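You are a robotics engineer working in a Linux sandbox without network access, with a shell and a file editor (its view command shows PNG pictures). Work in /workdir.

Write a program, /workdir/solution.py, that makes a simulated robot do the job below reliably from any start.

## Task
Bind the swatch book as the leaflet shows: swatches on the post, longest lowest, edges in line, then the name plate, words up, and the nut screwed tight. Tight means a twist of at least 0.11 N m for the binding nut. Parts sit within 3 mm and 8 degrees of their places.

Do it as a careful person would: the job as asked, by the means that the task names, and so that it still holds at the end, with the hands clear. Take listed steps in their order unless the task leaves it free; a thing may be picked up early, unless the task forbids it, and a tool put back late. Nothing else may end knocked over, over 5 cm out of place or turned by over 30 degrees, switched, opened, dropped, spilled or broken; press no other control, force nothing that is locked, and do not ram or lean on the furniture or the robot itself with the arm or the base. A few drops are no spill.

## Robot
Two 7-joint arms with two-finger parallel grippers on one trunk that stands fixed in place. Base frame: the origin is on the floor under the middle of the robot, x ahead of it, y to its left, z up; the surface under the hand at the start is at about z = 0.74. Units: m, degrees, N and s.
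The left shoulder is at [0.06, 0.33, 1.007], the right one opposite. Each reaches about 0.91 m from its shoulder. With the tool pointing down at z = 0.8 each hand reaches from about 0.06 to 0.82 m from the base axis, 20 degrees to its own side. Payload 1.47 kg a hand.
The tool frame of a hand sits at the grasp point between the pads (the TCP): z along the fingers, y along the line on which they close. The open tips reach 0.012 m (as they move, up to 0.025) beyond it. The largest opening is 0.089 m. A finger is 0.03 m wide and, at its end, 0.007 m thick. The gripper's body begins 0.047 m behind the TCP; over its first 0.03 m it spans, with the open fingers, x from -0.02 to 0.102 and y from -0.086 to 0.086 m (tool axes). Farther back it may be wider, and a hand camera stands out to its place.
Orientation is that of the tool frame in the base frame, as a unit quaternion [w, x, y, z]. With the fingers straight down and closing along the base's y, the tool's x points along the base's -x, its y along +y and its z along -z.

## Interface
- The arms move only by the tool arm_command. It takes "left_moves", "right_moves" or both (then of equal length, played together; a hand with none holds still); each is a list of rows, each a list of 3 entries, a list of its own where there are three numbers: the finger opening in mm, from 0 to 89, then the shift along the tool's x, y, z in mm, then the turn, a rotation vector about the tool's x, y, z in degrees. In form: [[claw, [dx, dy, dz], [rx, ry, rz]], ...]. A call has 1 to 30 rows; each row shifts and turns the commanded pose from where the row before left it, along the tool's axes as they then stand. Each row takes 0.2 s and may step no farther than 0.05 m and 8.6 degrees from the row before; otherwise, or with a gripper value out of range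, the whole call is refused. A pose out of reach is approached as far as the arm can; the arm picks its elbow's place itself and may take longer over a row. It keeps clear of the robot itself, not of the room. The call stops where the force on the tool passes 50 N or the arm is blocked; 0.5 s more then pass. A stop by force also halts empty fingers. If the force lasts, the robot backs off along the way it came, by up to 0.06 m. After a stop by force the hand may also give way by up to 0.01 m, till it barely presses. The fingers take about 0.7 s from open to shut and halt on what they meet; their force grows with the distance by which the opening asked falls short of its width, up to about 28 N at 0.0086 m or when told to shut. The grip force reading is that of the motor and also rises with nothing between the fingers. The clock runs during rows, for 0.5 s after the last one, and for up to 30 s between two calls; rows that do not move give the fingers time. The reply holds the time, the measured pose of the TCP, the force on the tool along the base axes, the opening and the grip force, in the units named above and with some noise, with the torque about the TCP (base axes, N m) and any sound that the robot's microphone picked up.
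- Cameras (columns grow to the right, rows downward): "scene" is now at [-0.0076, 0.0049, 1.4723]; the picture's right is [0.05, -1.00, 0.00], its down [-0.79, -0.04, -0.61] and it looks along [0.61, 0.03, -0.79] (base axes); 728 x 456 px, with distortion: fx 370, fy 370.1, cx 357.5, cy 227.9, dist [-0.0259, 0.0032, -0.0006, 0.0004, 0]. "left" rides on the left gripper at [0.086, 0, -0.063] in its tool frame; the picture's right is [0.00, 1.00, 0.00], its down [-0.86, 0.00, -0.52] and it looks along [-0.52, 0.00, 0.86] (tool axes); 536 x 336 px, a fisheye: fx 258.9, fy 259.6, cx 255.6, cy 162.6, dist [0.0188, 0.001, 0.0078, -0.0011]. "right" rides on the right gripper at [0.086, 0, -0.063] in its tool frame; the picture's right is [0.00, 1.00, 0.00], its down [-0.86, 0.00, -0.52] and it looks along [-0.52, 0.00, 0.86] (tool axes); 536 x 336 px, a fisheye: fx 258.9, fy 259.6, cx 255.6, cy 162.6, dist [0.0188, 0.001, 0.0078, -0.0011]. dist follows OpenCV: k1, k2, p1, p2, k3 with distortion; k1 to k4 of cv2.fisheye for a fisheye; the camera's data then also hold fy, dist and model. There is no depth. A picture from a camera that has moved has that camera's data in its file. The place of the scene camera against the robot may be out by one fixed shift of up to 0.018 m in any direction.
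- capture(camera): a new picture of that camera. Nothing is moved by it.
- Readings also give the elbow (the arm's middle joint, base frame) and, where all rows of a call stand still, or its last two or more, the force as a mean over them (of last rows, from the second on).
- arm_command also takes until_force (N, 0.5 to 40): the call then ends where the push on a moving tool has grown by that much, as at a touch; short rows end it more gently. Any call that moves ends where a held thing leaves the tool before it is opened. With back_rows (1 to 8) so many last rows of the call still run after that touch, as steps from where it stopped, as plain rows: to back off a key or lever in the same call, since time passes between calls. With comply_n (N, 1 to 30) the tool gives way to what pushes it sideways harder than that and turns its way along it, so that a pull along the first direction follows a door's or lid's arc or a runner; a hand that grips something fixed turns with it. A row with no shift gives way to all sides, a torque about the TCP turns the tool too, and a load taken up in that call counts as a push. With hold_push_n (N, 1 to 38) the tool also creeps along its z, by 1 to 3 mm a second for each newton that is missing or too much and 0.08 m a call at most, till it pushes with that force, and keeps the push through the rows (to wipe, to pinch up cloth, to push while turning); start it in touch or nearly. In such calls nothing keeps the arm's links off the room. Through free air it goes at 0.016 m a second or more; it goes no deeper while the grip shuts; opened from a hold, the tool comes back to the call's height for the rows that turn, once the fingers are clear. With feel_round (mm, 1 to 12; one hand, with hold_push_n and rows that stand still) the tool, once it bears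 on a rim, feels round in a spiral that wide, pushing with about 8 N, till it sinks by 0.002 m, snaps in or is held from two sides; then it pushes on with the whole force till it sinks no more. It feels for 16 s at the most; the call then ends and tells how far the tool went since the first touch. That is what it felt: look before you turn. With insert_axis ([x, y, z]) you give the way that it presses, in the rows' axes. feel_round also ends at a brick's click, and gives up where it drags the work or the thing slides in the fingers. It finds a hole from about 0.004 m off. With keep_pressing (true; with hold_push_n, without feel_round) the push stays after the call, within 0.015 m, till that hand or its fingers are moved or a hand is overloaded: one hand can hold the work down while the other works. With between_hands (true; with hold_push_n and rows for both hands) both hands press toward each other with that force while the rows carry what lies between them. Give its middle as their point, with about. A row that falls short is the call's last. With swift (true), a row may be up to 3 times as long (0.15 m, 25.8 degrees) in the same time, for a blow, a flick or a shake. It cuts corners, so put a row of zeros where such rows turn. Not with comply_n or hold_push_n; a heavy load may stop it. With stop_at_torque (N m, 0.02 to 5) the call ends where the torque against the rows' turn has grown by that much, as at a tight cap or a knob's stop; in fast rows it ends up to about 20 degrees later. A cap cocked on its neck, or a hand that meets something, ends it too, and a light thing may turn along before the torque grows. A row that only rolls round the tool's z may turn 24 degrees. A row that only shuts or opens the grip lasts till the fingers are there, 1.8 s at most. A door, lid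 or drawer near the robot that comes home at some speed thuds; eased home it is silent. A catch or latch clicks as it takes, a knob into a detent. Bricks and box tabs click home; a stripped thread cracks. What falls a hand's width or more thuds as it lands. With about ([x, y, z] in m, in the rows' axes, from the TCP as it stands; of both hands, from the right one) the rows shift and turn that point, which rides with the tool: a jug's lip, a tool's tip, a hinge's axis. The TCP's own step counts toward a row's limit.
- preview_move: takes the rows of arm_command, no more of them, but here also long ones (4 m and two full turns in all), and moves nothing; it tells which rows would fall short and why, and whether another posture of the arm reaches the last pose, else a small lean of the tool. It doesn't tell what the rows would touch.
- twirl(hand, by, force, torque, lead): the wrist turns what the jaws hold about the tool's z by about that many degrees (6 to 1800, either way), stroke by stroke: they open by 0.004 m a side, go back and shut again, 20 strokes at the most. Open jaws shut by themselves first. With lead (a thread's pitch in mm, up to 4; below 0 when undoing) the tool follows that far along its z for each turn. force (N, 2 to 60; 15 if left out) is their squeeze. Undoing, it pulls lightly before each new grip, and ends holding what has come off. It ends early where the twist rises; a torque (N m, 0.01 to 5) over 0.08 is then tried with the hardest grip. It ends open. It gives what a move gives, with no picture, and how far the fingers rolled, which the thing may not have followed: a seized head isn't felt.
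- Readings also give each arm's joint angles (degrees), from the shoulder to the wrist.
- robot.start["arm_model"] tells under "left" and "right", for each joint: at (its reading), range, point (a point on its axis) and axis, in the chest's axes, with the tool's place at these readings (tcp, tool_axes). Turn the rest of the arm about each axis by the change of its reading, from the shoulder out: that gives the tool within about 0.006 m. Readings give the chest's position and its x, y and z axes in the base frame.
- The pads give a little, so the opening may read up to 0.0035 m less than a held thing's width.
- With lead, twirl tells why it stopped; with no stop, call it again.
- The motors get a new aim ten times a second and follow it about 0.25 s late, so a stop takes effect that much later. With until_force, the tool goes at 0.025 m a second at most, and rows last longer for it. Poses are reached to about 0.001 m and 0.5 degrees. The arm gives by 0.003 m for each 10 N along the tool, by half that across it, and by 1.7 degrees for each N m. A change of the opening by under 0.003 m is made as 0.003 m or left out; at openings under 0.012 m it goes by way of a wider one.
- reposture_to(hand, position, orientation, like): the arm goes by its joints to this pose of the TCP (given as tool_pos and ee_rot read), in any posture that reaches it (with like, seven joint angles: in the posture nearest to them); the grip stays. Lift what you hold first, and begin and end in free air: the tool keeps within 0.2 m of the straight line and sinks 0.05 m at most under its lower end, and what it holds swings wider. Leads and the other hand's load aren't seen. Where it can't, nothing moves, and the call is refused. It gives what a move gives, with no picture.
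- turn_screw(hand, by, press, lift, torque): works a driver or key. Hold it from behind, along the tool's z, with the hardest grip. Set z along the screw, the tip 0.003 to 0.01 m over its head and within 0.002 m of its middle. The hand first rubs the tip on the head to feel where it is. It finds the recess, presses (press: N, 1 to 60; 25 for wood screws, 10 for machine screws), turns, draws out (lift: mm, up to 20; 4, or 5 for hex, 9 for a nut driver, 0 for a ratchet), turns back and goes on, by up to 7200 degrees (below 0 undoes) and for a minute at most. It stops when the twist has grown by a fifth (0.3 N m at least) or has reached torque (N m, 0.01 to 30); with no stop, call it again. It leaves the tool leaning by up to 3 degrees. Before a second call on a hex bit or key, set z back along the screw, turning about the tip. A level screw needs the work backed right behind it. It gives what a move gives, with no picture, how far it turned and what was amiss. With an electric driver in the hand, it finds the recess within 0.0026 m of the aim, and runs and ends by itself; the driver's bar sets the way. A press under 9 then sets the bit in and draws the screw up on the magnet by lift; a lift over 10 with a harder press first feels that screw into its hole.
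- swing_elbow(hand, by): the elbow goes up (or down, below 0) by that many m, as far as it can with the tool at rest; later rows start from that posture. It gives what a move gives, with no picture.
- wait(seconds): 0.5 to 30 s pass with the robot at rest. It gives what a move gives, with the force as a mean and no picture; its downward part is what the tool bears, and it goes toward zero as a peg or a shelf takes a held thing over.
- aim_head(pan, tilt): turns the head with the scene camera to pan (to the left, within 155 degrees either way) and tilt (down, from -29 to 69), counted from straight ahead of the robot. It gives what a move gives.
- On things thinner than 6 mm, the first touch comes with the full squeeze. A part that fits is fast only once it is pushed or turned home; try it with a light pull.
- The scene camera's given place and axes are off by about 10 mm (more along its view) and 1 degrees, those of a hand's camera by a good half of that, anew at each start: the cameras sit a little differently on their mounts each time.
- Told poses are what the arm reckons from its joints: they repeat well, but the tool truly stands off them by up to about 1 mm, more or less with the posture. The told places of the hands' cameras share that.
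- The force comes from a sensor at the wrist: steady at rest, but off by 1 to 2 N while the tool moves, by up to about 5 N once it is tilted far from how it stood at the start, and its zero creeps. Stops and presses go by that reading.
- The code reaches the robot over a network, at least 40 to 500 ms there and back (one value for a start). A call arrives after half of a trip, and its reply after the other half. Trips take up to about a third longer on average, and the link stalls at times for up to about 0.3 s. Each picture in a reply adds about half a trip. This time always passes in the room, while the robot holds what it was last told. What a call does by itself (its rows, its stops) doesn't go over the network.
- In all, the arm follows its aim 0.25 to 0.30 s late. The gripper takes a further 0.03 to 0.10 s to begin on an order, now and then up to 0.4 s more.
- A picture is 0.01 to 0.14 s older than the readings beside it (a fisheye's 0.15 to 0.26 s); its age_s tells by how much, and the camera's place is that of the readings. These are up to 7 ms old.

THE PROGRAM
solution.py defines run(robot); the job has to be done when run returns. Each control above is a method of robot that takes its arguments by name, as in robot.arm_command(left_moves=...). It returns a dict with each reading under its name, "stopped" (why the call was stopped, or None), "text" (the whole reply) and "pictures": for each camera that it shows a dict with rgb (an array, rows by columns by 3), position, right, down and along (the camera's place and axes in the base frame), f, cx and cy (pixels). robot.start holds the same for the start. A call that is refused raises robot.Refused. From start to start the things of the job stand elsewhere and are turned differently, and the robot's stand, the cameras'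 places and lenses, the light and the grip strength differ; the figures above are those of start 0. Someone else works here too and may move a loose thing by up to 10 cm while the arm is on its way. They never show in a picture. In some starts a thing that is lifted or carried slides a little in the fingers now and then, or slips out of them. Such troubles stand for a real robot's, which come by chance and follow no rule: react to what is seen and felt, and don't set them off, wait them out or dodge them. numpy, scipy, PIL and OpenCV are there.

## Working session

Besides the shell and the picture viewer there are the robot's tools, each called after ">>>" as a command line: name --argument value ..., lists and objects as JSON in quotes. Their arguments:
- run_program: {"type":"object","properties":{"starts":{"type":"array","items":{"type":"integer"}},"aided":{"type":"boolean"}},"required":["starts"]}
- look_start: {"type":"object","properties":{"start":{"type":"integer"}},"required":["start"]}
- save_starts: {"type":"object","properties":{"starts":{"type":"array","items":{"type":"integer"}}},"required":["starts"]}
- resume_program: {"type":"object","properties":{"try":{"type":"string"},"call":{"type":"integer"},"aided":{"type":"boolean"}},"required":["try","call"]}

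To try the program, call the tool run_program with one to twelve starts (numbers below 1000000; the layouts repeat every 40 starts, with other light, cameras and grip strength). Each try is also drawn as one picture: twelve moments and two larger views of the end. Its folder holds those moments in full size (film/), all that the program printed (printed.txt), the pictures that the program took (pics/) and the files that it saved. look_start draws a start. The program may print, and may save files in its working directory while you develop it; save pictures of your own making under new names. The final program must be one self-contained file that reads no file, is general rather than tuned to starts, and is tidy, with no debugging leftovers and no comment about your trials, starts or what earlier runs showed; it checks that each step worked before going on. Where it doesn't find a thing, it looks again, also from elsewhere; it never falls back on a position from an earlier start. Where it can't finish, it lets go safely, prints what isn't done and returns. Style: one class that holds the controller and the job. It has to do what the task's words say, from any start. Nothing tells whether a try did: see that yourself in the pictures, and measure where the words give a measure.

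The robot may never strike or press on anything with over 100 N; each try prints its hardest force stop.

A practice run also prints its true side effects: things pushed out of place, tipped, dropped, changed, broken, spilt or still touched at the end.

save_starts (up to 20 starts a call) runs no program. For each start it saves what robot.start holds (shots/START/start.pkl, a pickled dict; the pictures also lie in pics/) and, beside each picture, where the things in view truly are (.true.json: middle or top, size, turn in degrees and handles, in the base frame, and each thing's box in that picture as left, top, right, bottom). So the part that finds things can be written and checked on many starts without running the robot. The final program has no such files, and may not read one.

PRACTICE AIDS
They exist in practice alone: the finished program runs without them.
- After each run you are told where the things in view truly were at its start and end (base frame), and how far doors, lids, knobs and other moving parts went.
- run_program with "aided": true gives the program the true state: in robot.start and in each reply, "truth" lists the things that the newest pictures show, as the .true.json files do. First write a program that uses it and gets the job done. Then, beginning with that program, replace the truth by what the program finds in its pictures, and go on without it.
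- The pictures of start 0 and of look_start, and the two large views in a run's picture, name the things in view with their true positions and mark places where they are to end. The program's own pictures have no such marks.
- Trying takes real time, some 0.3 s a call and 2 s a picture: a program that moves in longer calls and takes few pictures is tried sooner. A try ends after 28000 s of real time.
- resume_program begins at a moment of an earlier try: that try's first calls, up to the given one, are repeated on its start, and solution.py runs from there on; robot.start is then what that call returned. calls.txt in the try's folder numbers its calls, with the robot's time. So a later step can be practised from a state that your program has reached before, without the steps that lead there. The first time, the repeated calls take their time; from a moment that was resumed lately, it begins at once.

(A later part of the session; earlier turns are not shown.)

View /workdir/v/a.png

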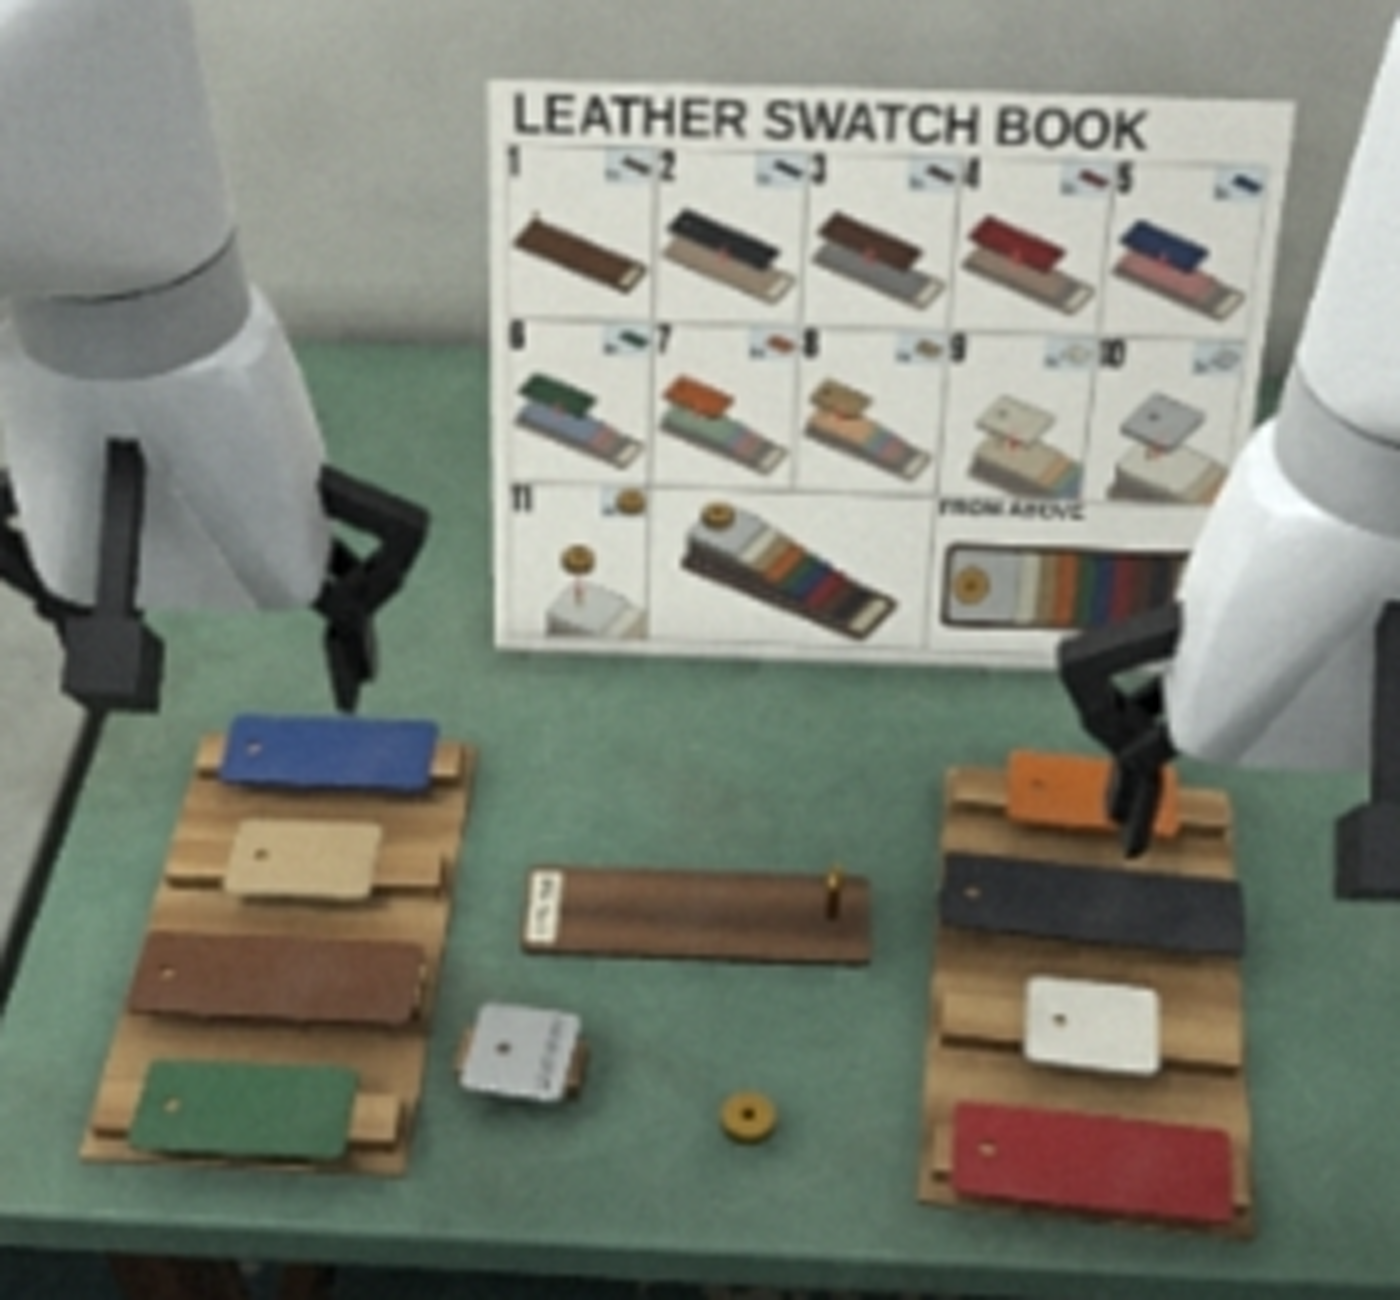

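View /workdir/v/b.png

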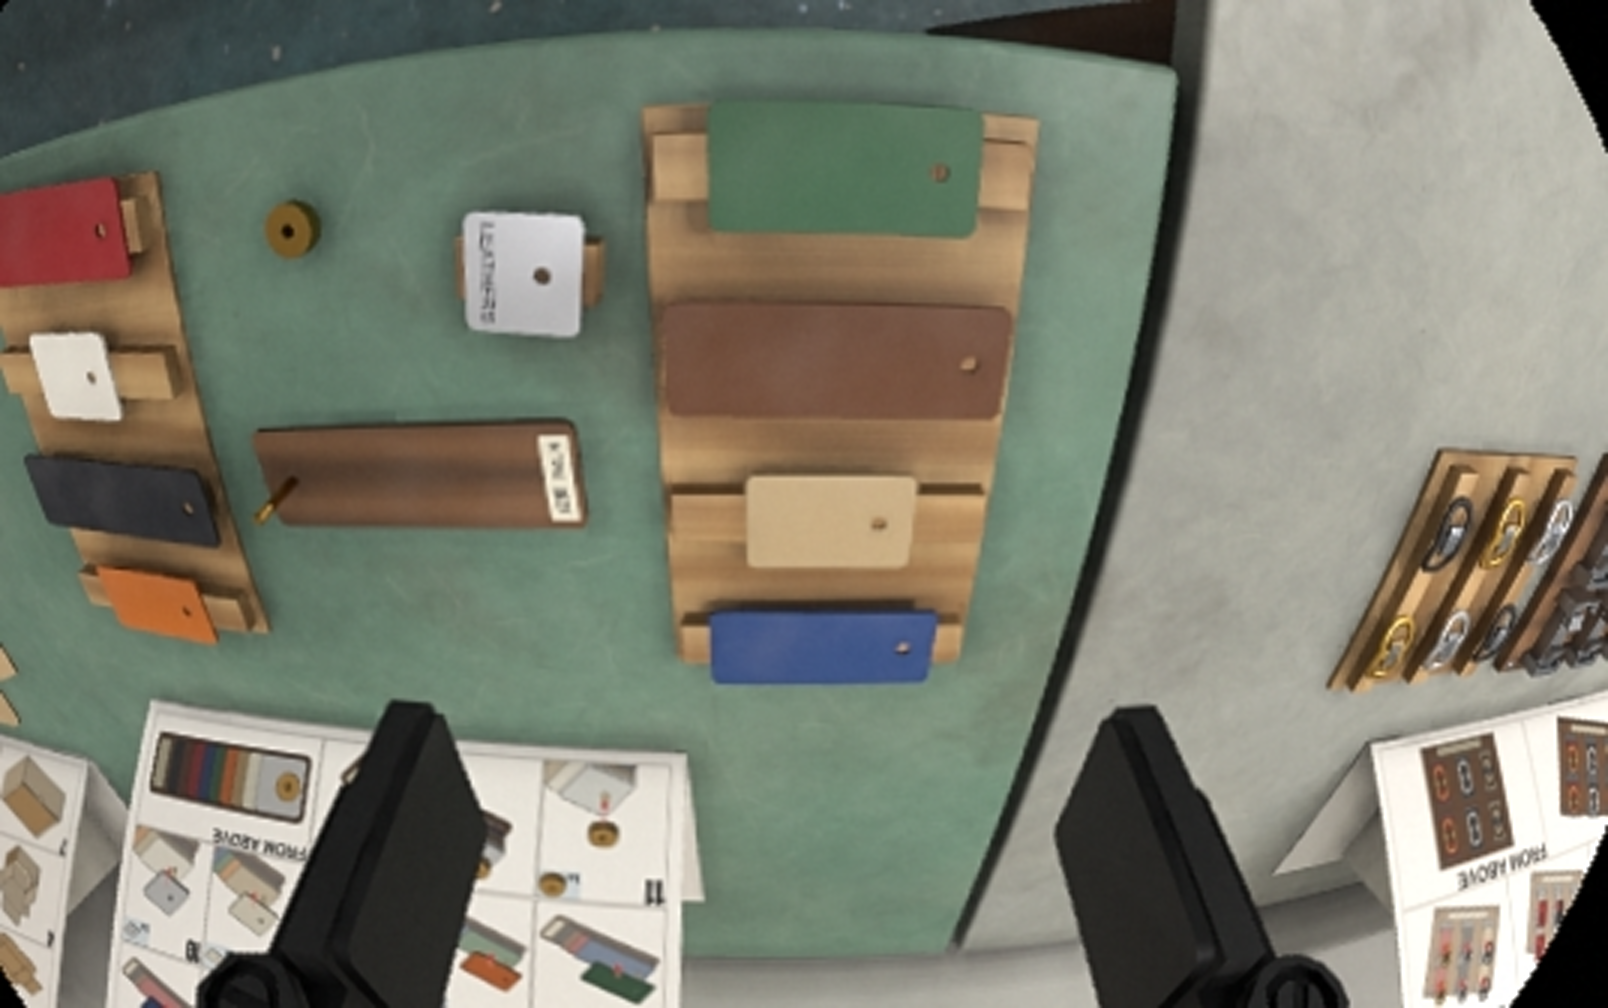

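View /workdir/v/c.png

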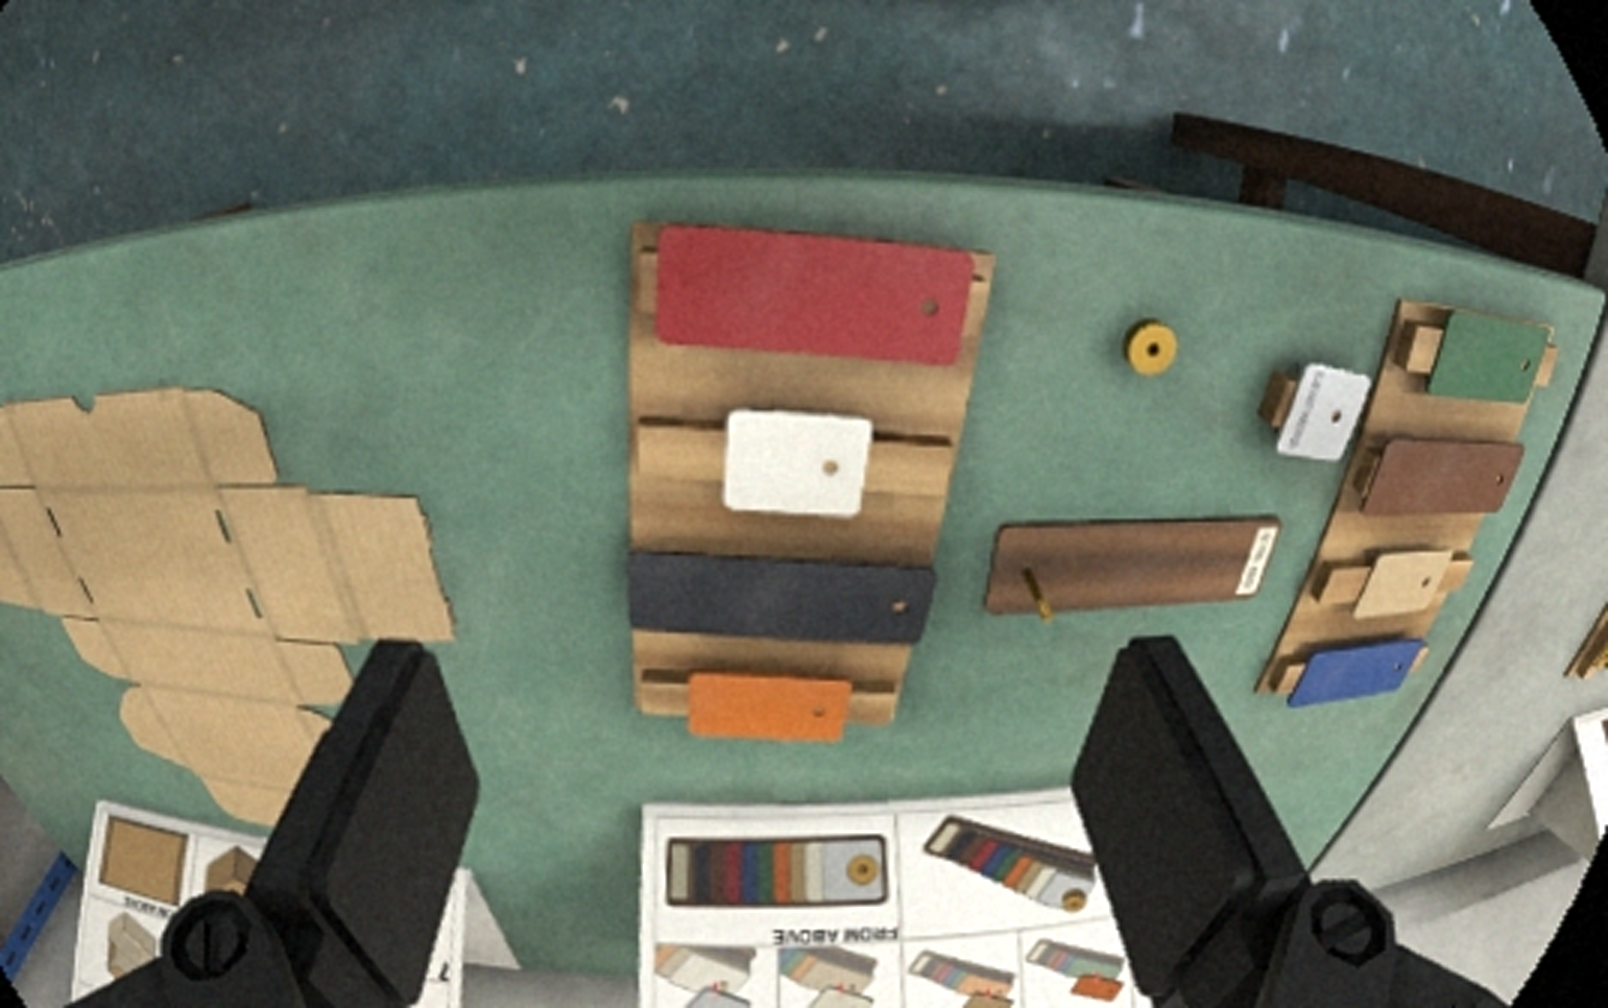

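```bash
cd /workdir; python3 -c "
import cv2, numpy as np
for k in range(2):
  ims=[]
  for s in range(k*20,k*20+20):
    im=cv2.imread(f'shots/{s}/pics/000_scene.png')[60:320,170:560].copy()
    cv2.putText(im,str(s),(5,20),0,0.7,(0,0,255),2)
    ims.append(im)
  cv2.imwrite(f'v/m{k}.png',np.vstack([np.hstack(ims[i*4:i*4+4]) for i in range(5)]))
"
```

```text
(no output)
```

View /workdir/v/m0.png

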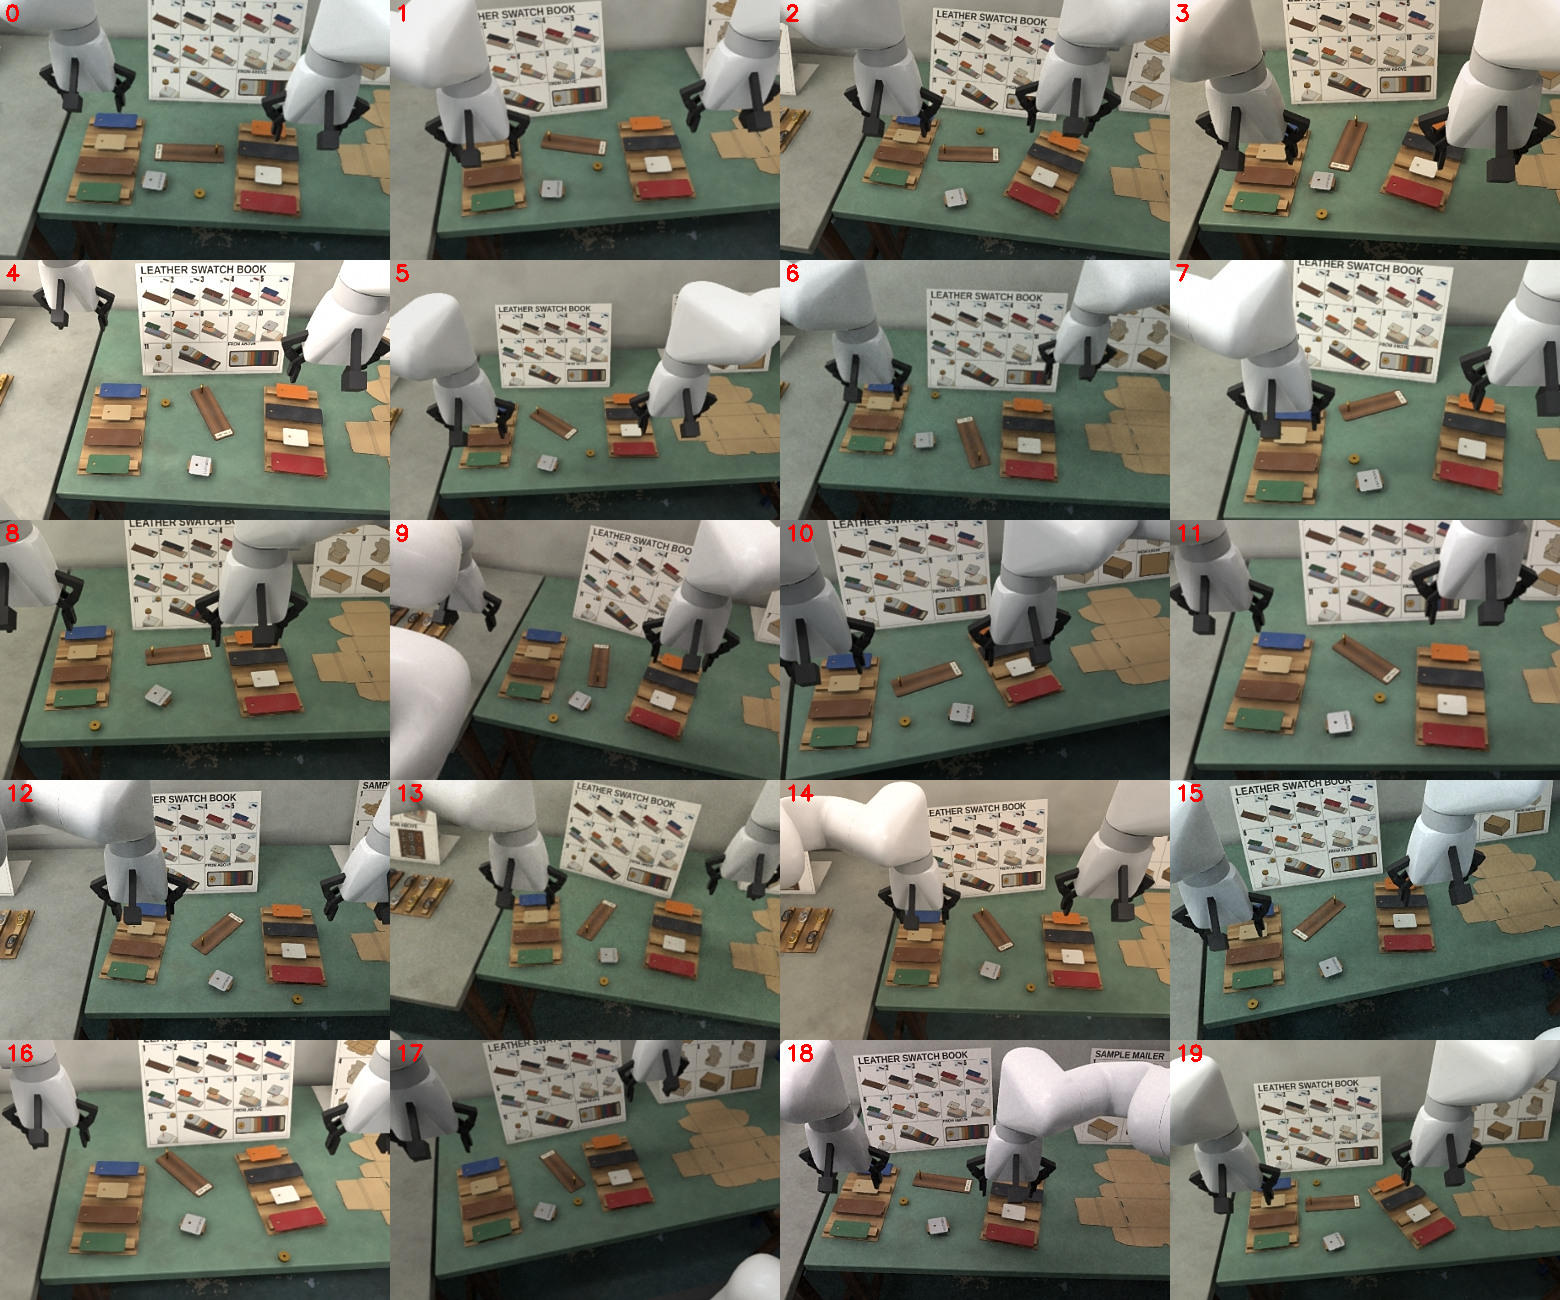

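View /workdir/v/m1.png

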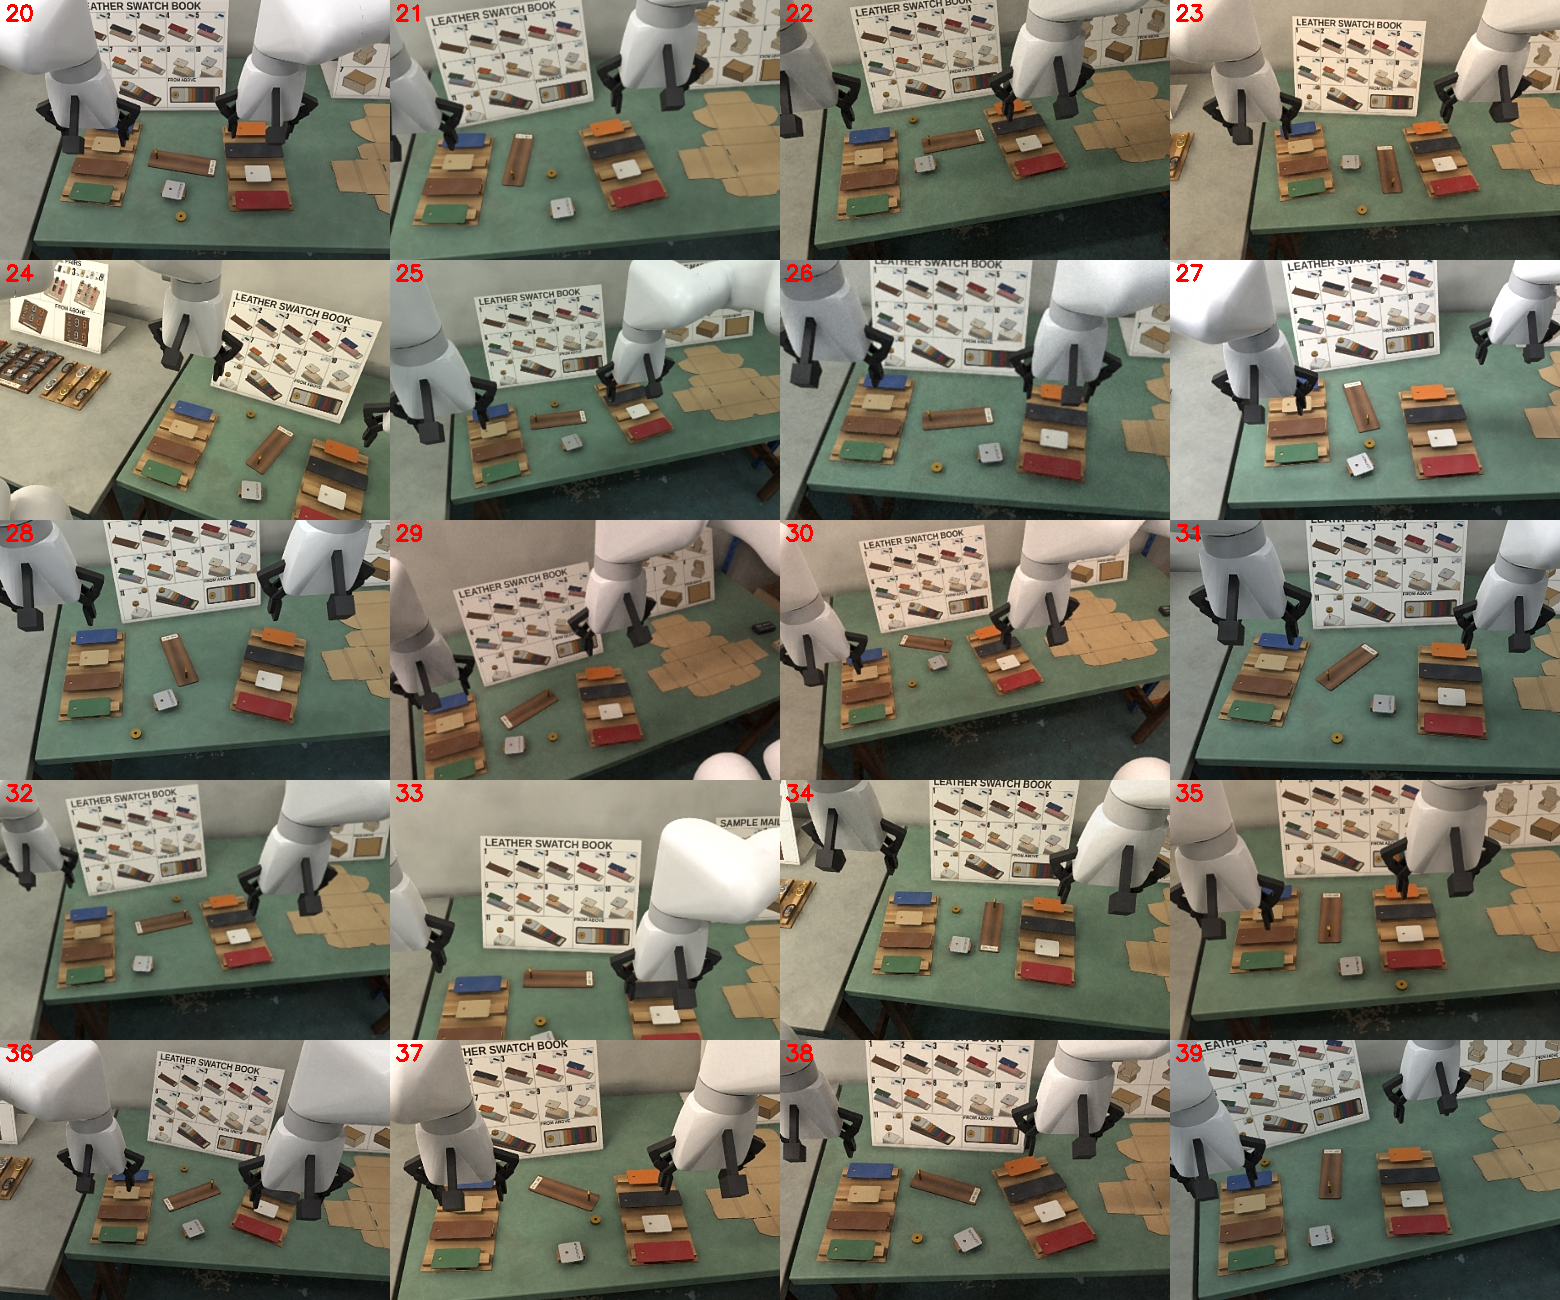

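>>> look_start --start 3

```text
time: 0.0
left_tool_pos: [0.4118, 0.2102, 1.0184]
left_ee_rot: [0.0, 0.001, 1.0, 0.0]
left_contact_force: [0.0, 0.0, 0.0]
left_torque: [0.0, 0.0, 0.0]
left_gripper_width: 0.0888
left_gripper_force: 0.0
left_joint angles: [37.7, -21.5, -16.3, 128.9, -6.2, 72.0, -155.7]
left_elbow: [0.0208, 0.3791, 1.298]
right_tool_pos: [0.3747, -0.1161, 1.0657]
right_ee_rot: [-0.001, -0.002, 1.0, -0.003]
right_contact_force: [0.0, 0.0, 0.0]
right_torque: [0.0, 0.0, 0.0]
right_gripper_width: 0.0888
right_gripper_force: 0.2
right_joint angles: [47.2, -19.2, -10.7, 119.7, -3.9, 79.6, -142.4]
right_elbow: [0.035, -0.3719, 1.301]
chest position: [0.0, -0.0, 1.0072]
chest axes: [[1.0, -0.0002, 0.0], [0.0002, 1.0, 0.0], [0.0, 0.0, 1.0]]
head pan, tilt: [5.3, 49.2]
pictures: runs/003_start3/pics/000_scene.png, runs/003_start3/pics/000_right.png, runs/003_start3/pics/000_left.png
```

```bash
cd /workdir; cat > truth.py <<'E'
import json, numpy as np
def things(s):
    out={}
    for c in ('scene','left','right'):
        for x in json.load(open(f'/workdir/shots/{s}/pics/000_{c}.true.json'))['things']:
            if 'size' not in x: continue
            k=x['name']
            if k=='leather swatch': k='s%d'%round(x['size'][0]*1000)
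            if k=='swatch rest': k='restL' if x['centre'][1]>0 else 'restR'
            out[k]=x
    return out
E
python3 - <<'E'
from truth import *
import pickle
s=pickle.load(open('shots/0/start.pkl','rb'))
m=s['arm_model']['left']
P=np.array(m['point']);print(np.linalg.norm(P[3]-P[1]),np.linalg.norm(P[4]-P[3]),np.linalg.norm((P[6]-P[5])[:2]),P[5][2]-m['tcp'][2])
def d(p): return np.hypot(p[0]-.06,p[1]-.33),np.hypot(p[0]-.06,p[1]+.33)
names=set()
for s in range(40):
    t=things(s); names|=set(t)
    b=t['back board'];a=np.radians(b['yaw']);u=np.array([np.cos(a),np.sin(a)]);post=np.array(b['centre'][:2])-0.069*u
    print(s,'yaw %4d'%b['yaw'],'post L%.2f R%.2f'%d(post),'ctr L%.2f R%.2f'%d(b['centre']),'blue %.3f tan %.3f'%(d(t['s115']['centre'])[0],d(t['s76']['centre'])[0]),'orange %.3f black %.3f'%(d(t['s89']['centre'])[1],d(t['s154']['centre'])[1]),'nut L%.2f R%.2f'%d(t['binding nut']['centre']),'plate L%.2f R%.2f'%d(t['name plate']['centre']))
print(names)
E
```

```text
0.2976951796720934 0.3511281247635968 0.07609270661502322 0.2468
0 yaw   91 post L0.64 R0.60 ctr L0.61 R0.64 blue 0.624 tan 0.547 orange 0.628 black 0.555 nut L0.52 R0.51 plate L0.48 R0.61
1 yaw -106 post L0.72 R0.72 ctr L0.74 R0.68 blue 0.697 tan 0.624 orange 0.673 black 0.595 nut L0.70 R0.57 plate L0.57 R0.57
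2 yaw  -84 post L0.59 R0.75 ctr L0.62 R0.71 blue 0.684 tan 0.606 orange 0.666 black 0.604 nut L0.71 R0.78 plate L0.46 R0.59
3 yaw  169 post L0.75 R0.83 ctr L0.68 R0.78 blue 0.670 tan 0.592 orange 0.735 black 0.671 nut L0.46 R0.63 plate L0.53 R0.70
4 yaw -156 post L0.65 R0.64 ctr L0.62 R0.57 blue 0.551 tan 0.475 orange 0.568 black 0.491 nut L0.56 R0.66 plate L0.47 R0.44
5 yaw -132 post L0.72 R0.80 ctr L0.69 R0.74 blue 0.721 tan 0.643 orange 0.738 black 0.662 nut L0.63 R0.56 plate L0.53 R0.60
6 yaw   19 post L0.54 R0.54 ctr L0.58 R0.61 blue 0.685 tan 0.607 orange 0.658 black 0.585 nut L0.68 R0.82 plate L0.50 R0.68
7 yaw  -69 post L0.71 R0.72 ctr L0.76 R0.72 blue 0.645 tan 0.570 orange 0.653 black 0.579 nut L0.58 R0.58 plate L0.55 R0.51
8 yaw  -84 post L0.68 R0.75 ctr L0.72 R0.72 blue 0.725 tan 0.647 orange 0.700 black 0.622 nut L0.43 R0.67 plate L0.56 R0.62
9 yaw    7 post L0.57 R0.69 ctr L0.63 R0.75 blue 0.665 tan 0.587 orange 0.681 black 0.616 nut L0.39 R0.64 plate L0.48 R0.64
10 yaw  -78 post L0.67 R0.67 ctr L0.71 R0.66 blue 0.716 tan 0.638 orange 0.729 black 0.651 nut L0.57 R0.58 plate L0.65 R0.51
11 yaw -131 post L0.68 R0.70 ctr L0.67 R0.64 blue 0.627 tan 0.551 orange 0.578 black 0.502 nut L0.59 R0.51 plate L0.48 R0.51
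12 yaw  -44 post L0.65 R0.62 ctr L0.71 R0.64 blue 0.702 tan 0.624 orange 0.662 black 0.585 nut L0.69 R0.36 plate L0.57 R0.49
13 yaw  -21 post L0.59 R0.67 ctr L0.66 R0.71 blue 0.637 tan 0.563 orange 0.694 black 0.620 nut L0.49 R0.50 plate L0.56 R0.56
14 yaw -150 post L0.71 R0.69 ctr L0.68 R0.62 blue 0.618 tan 0.543 orange 0.607 black 0.529 nut L0.60 R0.38 plate L0.55 R0.49
15 yaw  128 post L0.77 R0.68 ctr L0.71 R0.66 blue 0.683 tan 0.607 orange 0.672 black 0.596 nut L0.39 R0.60 plate L0.56 R0.50
16 yaw -142 post L0.76 R0.75 ctr L0.74 R0.69 blue 0.673 tan 0.597 orange 0.681 black 0.603 nut L0.69 R0.36 plate L0.60 R0.52
17 yaw   22 post L0.66 R0.52 ctr L0.70 R0.59 blue 0.633 tan 0.561 orange 0.623 black 0.546 nut L0.61 R0.46 plate L0.53 R0.50
18 yaw  -98 post L0.66 R0.80 ctr L0.67 R0.75 blue 0.665 tan 0.587 orange 0.682 black 0.613 nut L0.56 R0.75 plate L0.51 R0.62
19 yaw  -90 post L0.64 R0.70 ctr L0.67 R0.66 blue 0.687 tan 0.612 orange 0.652 black 0.577 nut L0.73 R0.77 plate L0.53 R0.53
20 yaw -100 post L0.57 R0.68 ctr L0.59 R0.63 blue 0.642 tan 0.564 orange 0.651 black 0.576 nut L0.45 R0.50 plate L0.50 R0.57
21 yaw  -11 post L0.54 R0.64 ctr L0.60 R0.68 blue 0.624 tan 0.546 orange 0.641 black 0.563 nut L0.59 R0.58 plate L0.51 R0.48
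22 yaw  -87 post L0.69 R0.66 ctr L0.73 R0.63 blue 0.666 tan 0.591 orange 0.681 black 0.603 nut L0.76 R0.77 plate L0.61 R0.60
23 yaw    0 post L0.66 R0.47 ctr L0.71 R0.53 blue 0.709 tan 0.640 orange 0.654 black 0.577 nut L0.54 R0.45 plate L0.65 R0.59
24 yaw  -18 post L0.51 R0.56 ctr L0.58 R0.60 blue 0.526 tan 0.448 orange 0.564 black 0.491 nut L0.63 R0.72 plate L0.44 R0.49
25 yaw  -94 post L0.70 R0.67 ctr L0.74 R0.64 blue 0.698 tan 0.627 orange 0.712 black 0.635 nut L0.79 R0.70 plate L0.66 R0.52
26 yaw  -78 post L0.56 R0.73 ctr L0.59 R0.70 blue 0.652 tan 0.574 orange 0.671 black 0.599 nut L0.44 R0.61 plate L0.54 R0.56
27 yaw   14 post L0.66 R0.61 ctr L0.71 R0.68 blue 0.705 tan 0.633 orange 0.644 black 0.567 nut L0.61 R0.55 plate L0.54 R0.51
28 yaw   14 post L0.60 R0.56 ctr L0.65 R0.62 blue 0.646 tan 0.570 orange 0.580 black 0.510 nut L0.40 R0.53 plate L0.51 R0.53
29 yaw  107 post L0.71 R0.53 ctr L0.65 R0.53 blue 0.623 tan 0.550 orange 0.521 black 0.444 nut L0.59 R0.41 plate L0.52 R0.47
30 yaw   65 post L0.81 R0.70 ctr L0.80 R0.75 blue 0.694 tan 0.620 orange 0.688 black 0.611 nut L0.61 R0.63 plate L0.71 R0.64
31 yaw  -42 post L0.60 R0.70 ctr L0.67 R0.72 blue 0.685 tan 0.606 orange 0.667 black 0.592 nut L0.47 R0.55 plate L0.60 R0.56
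32 yaw  100 post L0.75 R0.68 ctr L0.71 R0.70 blue 0.677 tan 0.601 orange 0.693 black 0.616 nut L0.82 R0.77 plate L0.53 R0.60
33 yaw  -95 post L0.69 R0.76 ctr L0.72 R0.72 blue 0.634 tan 0.558 orange 0.655 black 0.578 nut L0.58 R0.63 plate L0.53 R0.57
34 yaw  180 post L0.63 R0.65 ctr L0.58 R0.59 blue 0.552 tan 0.476 orange 0.601 black 0.528 nut L0.56 R0.70 plate L0.46 R0.58
35 yaw   -5 post L0.65 R0.67 ctr L0.72 R0.72 blue 0.754 tan 0.677 orange 0.715 black 0.640 nut L0.62 R0.45 plate L0.59 R0.55
36 yaw  121 post L0.73 R0.72 ctr L0.68 R0.72 blue 0.679 tan 0.602 orange 0.717 black 0.651 nut L0.77 R0.83 plate L0.56 R0.60
37 yaw   59 post L0.72 R0.61 ctr L0.71 R0.67 blue 0.672 tan 0.595 orange 0.631 black 0.554 nut L0.67 R0.55 plate L0.56 R0.50
38 yaw -112 post L0.60 R0.70 ctr L0.60 R0.64 blue 0.581 tan 0.503 orange 0.601 black 0.523 nut L0.44 R0.57 plate L0.50 R0.48
39 yaw  -14 post L0.70 R0.59 ctr L0.76 R0.65 blue 0.667 tan 0.593 orange 0.615 black 0.538 nut L0.74 R0.79 plate L0.56 R0.49
{'name plate', 's128', 's102', 'back board', 's115', 'pronged buckle', 's76', 'binding nut', 'plate block', 's141', 'restR', 's89', 'restL', 's154', 's63'}
```

```bash
cd /workdir; cat > base.py <<'E'
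import numpy as np, cv2, pickle, time
from scipy.spatial.transform import Rotation as Rot
def down(yaw_deg):
    "tool pointing down, tool x (camera side) at this heading"
    a=np.radians(yaw_deg); x=np.array([np.cos(a),np.sin(a),0.]); z=np.array([0,0,-1.])
    return np.column_stack([x,np.cross(z,x),z])
class B:
    def __init__(s,robot):
        s.r=robot; s.last=robot.start; s.claw={'left':89,'right':89}; s.n=0; s.log=[]
    def pose(s,h):
        q=s.last[h+'_ee_rot']; return np.array(s.last[h+'_tool_pos'],float),Rot.from_quat([q[1],q[2],q[3],q[0]]).as_matrix()
    def rows(s,h,p,R,claw,step=0.04,rstep=8,frm=None):
        p0,R0=frm or s.pose(h); rv=Rot.from_matrix(R0.T@R).as_rotvec()
        n=int(max(1,np.ceil(np.linalg.norm(p-p0)/step),np.ceil(np.degrees(np.linalg.norm(rv))/rstep)))
        out=[];Rc=R0
        for i in range(n):
            out.append([float(claw),[float(v) for v in Rc.T@(p-p0)/n*1000],[float(v) for v in np.degrees(rv)/n]])
            Rc=Rc@Rot.from_rotvec(rv/n).as_matrix()
        return out
    def cmd(s,h,rows,**k):
        s.last=s.r.arm_command(**{h+'_moves':rows},**k); s.show(h); return s.last
    def show(s,h):
        l=s.last; print(f"t={l['time']} {h} p={l[h+'_tool_pos']} q={l[h+'_ee_rot']} F={l[h+'_contact_force']} T={l[h+'_torque']} w={l[h+'_gripper_width']} gf={l[h+'_gripper_force']} j={l[h+'_joint angles']} stop={l['stopped']} pics={list(l.get('pictures',{}))}")
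    def go(s,h,p,R,claw=None,step=0.04,rstep=8,**k):
        if claw is not None: s.claw[h]=claw
        rows=s.rows(h,np.array(p,float),R,s.claw[h],step,rstep)
        for i in range(0,len(rows),30): s.cmd(h,rows[i:i+30],**k)
        return s.last
    def grip(s,h,claw,n=1):
        s.claw[h]=claw; return s.cmd(h,[[claw,[0,0,0],[0,0,0]]]*n)
    def cap(s,cam,tag=''):
        r=s.r.capture(camera=cam); s.last={**s.last,**r}
        s.log.append((tag,cam,{k:v for k,v in s.last.items()})); pickle.dump(s.log,open('log.pkl','wb')); return r
    def truth(s,name):
        return [t for t in s.r.start['truth'] if t['name']==name]
E
cat > p1.py <<'E'
def run(robot):
    b=B(robot)
    print(type(robot.start['truth']), str(robot.start['truth'])[:600])
    h='right'
    r=b.go(h,[0.42,-0.03,0.90],down(180)); print(r['text']); print(r.keys())
    r=b.cap('right','open'); print(r['text']); print(r.keys())
    for c in (89,70,60,50,30,23,0):
        b.grip(h,c,3); 
        b.go(h,[0.40,-0.05,0.78],down(180)); 
        b.go(h,[0.40,-0.05,0.745],down(180),step=0.002,until_force=3); print('TOUCH',c,b.last['text'].split('\n')[0:2])
        b.last=robot.wait(seconds=0.5); b.show(h)
        b.cap('right','touch%d'%c)
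        b.go(h,[0.40,-0.05,0.79],down(180))
    b.go(h,[0.50,-0.05,0.85],down(180),claw=89)
    b.go(h,[0.60,-0.04,0.83],down(180)); b.cap('right','post')
    b.go(h,[0.586,0.0,0.82],down(270)); b.cap('right','post2')
    b.go(h,[0.5,-0.002,0.80],down(180)); b.cap('right','nut')
    b.go(h,[0.5,0.108,0.80],down(180)); b.cap('right','plate')
    b.go(h,[0.55,0.0,0.95],down(180)); b.cap('right','leaf')
    b.go(h,[0.62,0.0,0.92],Rot.from_rotvec([0,-0.6,0]).as_matrix()@down(180)); b.cap('right','leaf2')
    b.cap('scene')
E
cat base.py p1.py > solution.py
```

```text
(no output)
```

>>> run_program --starts '[0]' --aided true

```text
start 0: the program ran to its end; ended at 90 s after 58 calls; force stops 0; side effects: none; picture: runs/004_start0/film.png
truly, at the start (base frame, m): back board middle [0.586, 0.029, 0.762], turned 91.0 degrees; leather swatch middle [0.592, -0.173, 0.758], turned -94.0 degrees; leather swatch middle [0.521, 0.235, 0.758], turned -90.0 degrees; leather swatch middle [0.436, -0.161, 0.758], turned -94.0 degrees; leather swatch middle [0.677, 0.235, 0.758], turned -90.0 degrees; leather swatch middle [0.443, 0.234, 0.758], turned -90.0 degrees; leather swatch middle [0.67, -0.179, 0.758], turned -94.0 degrees; leather swatch middle [0.599, 0.235, 0.758], turned -90.0 degrees; leather swatch middle [0.514, -0.167, 0.758], turned -94.0 degrees; name plate middle [0.483, 0.108, 0.758], turned -96.0 degrees; binding nut middle [0.457, -0.002, 0.746], turned 173.0 degrees; swatch rest middle [0.56, 0.235, 0.748], turned -90.0 degrees; plate block middle [0.483, 0.108, 0.748], turned -96.0 degrees; swatch rest middle [0.553, -0.17, 0.748], turned -94.0 degrees; brown mailer left inner wall middle [0.59, -0.391, 0.741], turned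 to 0.0 degrees (shut 90.0, open 0.0); brown mailer left wall top middle [0.59, -0.425, 0.741], turned to 0.0 degrees (shut 90.0, open 0.0)
truly, at the end (base frame, m): back board middle [0.586, 0.029, 0.762], turned 91.0 degrees; leather swatch middle [0.592, -0.173, 0.758], turned -94.0 degrees; leather swatch middle [0.521, 0.235, 0.758], turned -90.0 degrees; leather swatch middle [0.436, -0.161, 0.758], turned -94.0 degrees; leather swatch middle [0.677, 0.235, 0.758], turned -90.0 degrees; leather swatch middle [0.443, 0.234, 0.758], turned -90.0 degrees; leather swatch middle [0.67, -0.179, 0.758], turned -94.0 degrees; leather swatch middle [0.599, 0.235, 0.758], turned -90.0 degrees; leather swatch middle [0.514, -0.167, 0.758], turned -94.0 degrees; name plate middle [0.483, 0.108, 0.758], turned -96.0 degrees; binding nut middle [0.457, -0.002, 0.746], turned 173.0 degrees; plate block middle [0.483, 0.108, 0.748], turned -96.0 degrees; swatch rest middle [0.553, -0.17, 0.748], turned -94.0 degrees; swatch rest middle [0.56, 0.235, 0.748], turned -90.0 degrees; leaflet middle [0.877, -0.052, 0.873], turned -90.0 degrees; brown mailer left inner wall middle [0.59, -0.391, 0.741], turned to 0.0 degrees (shut 90.0, open 0.0)
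truly, parts that move: brown mailer left inner wall turns from 90 (shut) to 0 (open) degrees: 0 at the start, 0 to 0 on the way, 0 at the end; brown mailer left wall top turns from 90 (shut) to 0 (open) degrees: 0 at the start, 0 to 0 on the way, 0 at the end
t p=[0.4002, -0.0508, 0.7889] q=[0.0, 0.0, 1.0, 0.0] F=[-0.1, -0.1, -0.3] T=[0.01, 0.0, 0.0] w=0.0 gf=22.8 j=[80.6, 16.4, -40.4, 134.4, 19.0, 34.4, -154.4] stop=None pics=[]
t=64.0 right p=[0.3998, -0.0506, 0.7801] q=[0.0, 0.0, 1.0, 0.0] F=[0.2, -0.2, -0.2] T=[0.03, 0.02, 0.0] w=0.0 gf=22.6 j=[79.6, 17.8, -39.1, 134.4, 20.6, 33.3, -155.6] stop=None pics=[]
t=66.9 right p=[0.3994, -0.0497, 0.7644] q=[0.0, 0.0, 1.0, 0.0] F=[-0.3, -0.2, 0.4] T=[0.04, 0.0, 0.01] w=0.0 gf=23.1 j=[77.5, 20.3, -36.4, 134.3, 23.4, 31.2, -157.5] stop=stopped in row 10 (right hand): the force on the tool changed by as much as was asked; the commanded pose now lies on the row's line, as far along as the tool got pics=[]
TOUCH 0 ['time: 66.9', 'left_tool_pos: [0.4926, 0.2073, 0.9957]']
t=68.3 right p=[0.3995, -0.0498, 0.7644] q=[0.0, 0.0, 1.0, 0.0] F=[-0.1, -0.3, 0.2] T=[0.04, 0.01, 0.0] w=0.0 gf=22.6 j=[77.5, 20.3, -36.4, 134.3, 23.4, 31.2, -157.5] stop=None pics=[]
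t=70.1 right p=[0.4001, -0.0503, 0.789] q=[0.0, -0.001, 1.0, 0.0] F=[-0.1, -0.3, -0.3] T=[0.04, 0.0, 0.0] w=0.0 gf=22.6 j=[79.5, 16.1, -39.3, 134.4, 18.1, 34.3, -153.8] stop=None pics=[]
t=71.8 right p=[0.4999, -0.0496, 0.8511] q=[0.0, -0.001, 1.0, 0.0] F=[0.1, -0.3, 0.0] T=[0.04, 0.01, -0.01] w=0.0888 gf=0.0 j=[69.9, 22.9, -40.4, 113.7, 19.2, 50.0, -161.0] stop=None pics=[]
t=73.3 right p=[0.6, -0.0402, 0.8303] q=[-0.001, -0.001, 1.0, 0.0] F=[0.8, 0.0, 0.5] T=[0.02, 0.11, -0.01] w=0.0888 gf=0.1 j=[55.4, 41.5, -35.5, 88.9, 26.9, 58.4, -167.8] stop=None pics=[]
t=77.5 right p=[0.5895, -0.0112, 0.8224] q=[0.003, -0.516, 0.857, -0.001] F=[0.0, -0.3, -0.2] T=[0.04, 0.01, 0.01] w=0.0888 gf=0.0 j=[-17.0, 84.5, 93.5, 83.6, -85.3, 93.9, -175.2] stop=None pics=[]
t=81.5 right p=[0.5015, -0.0031, 0.8009] q=[-0.002, 0.001, 1.0, -0.001] F=[-0.2, -0.3, -0.1] T=[0.05, -0.02, 0.0] w=0.0888 gf=0.0 j=[-23.7, 84.2, 91.6, 102.7, -83.8, 90.5, -100.8] stop=None pics=[]
t=83.6 right p=[0.4997, 0.0811, 0.8001] q=[-0.003, 0.0, 1.0, -0.002] F=[-0.8, 0.0, -0.2] T=[0.0, -0.09, -0.01] w=0.0888 gf=0.0 j=[-7.9, 84.8, 90.8, 88.3, -84.6, 91.3, -99.4] stop=None pics=[]
t=86.2 right p=[0.5497, -0.0008, 0.9499] q=[0.0, -0.001, 1.0, 0.003] F=[0.0, -0.6, -0.5] T=[0.09, 0.01, -0.01] w=0.0888 gf=0.1 j=[-16.1, 73.8, 101.7, 82.9, -74.9, 102.8, -109.9] stop=None pics=[]
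t=88.8 right p=[0.6199, 0.0001, 0.9202] q=[0.296, 0.001, 0.955, 0.001] F=[-0.2, -0.5, 0.1] T=[0.06, 0.04, 0.05] w=0.0888 gf=0.1 j=[-24.6, 72.7, 93.7, 103.4, -106.3, 83.5, -98.4] stop=None pics=[]
```

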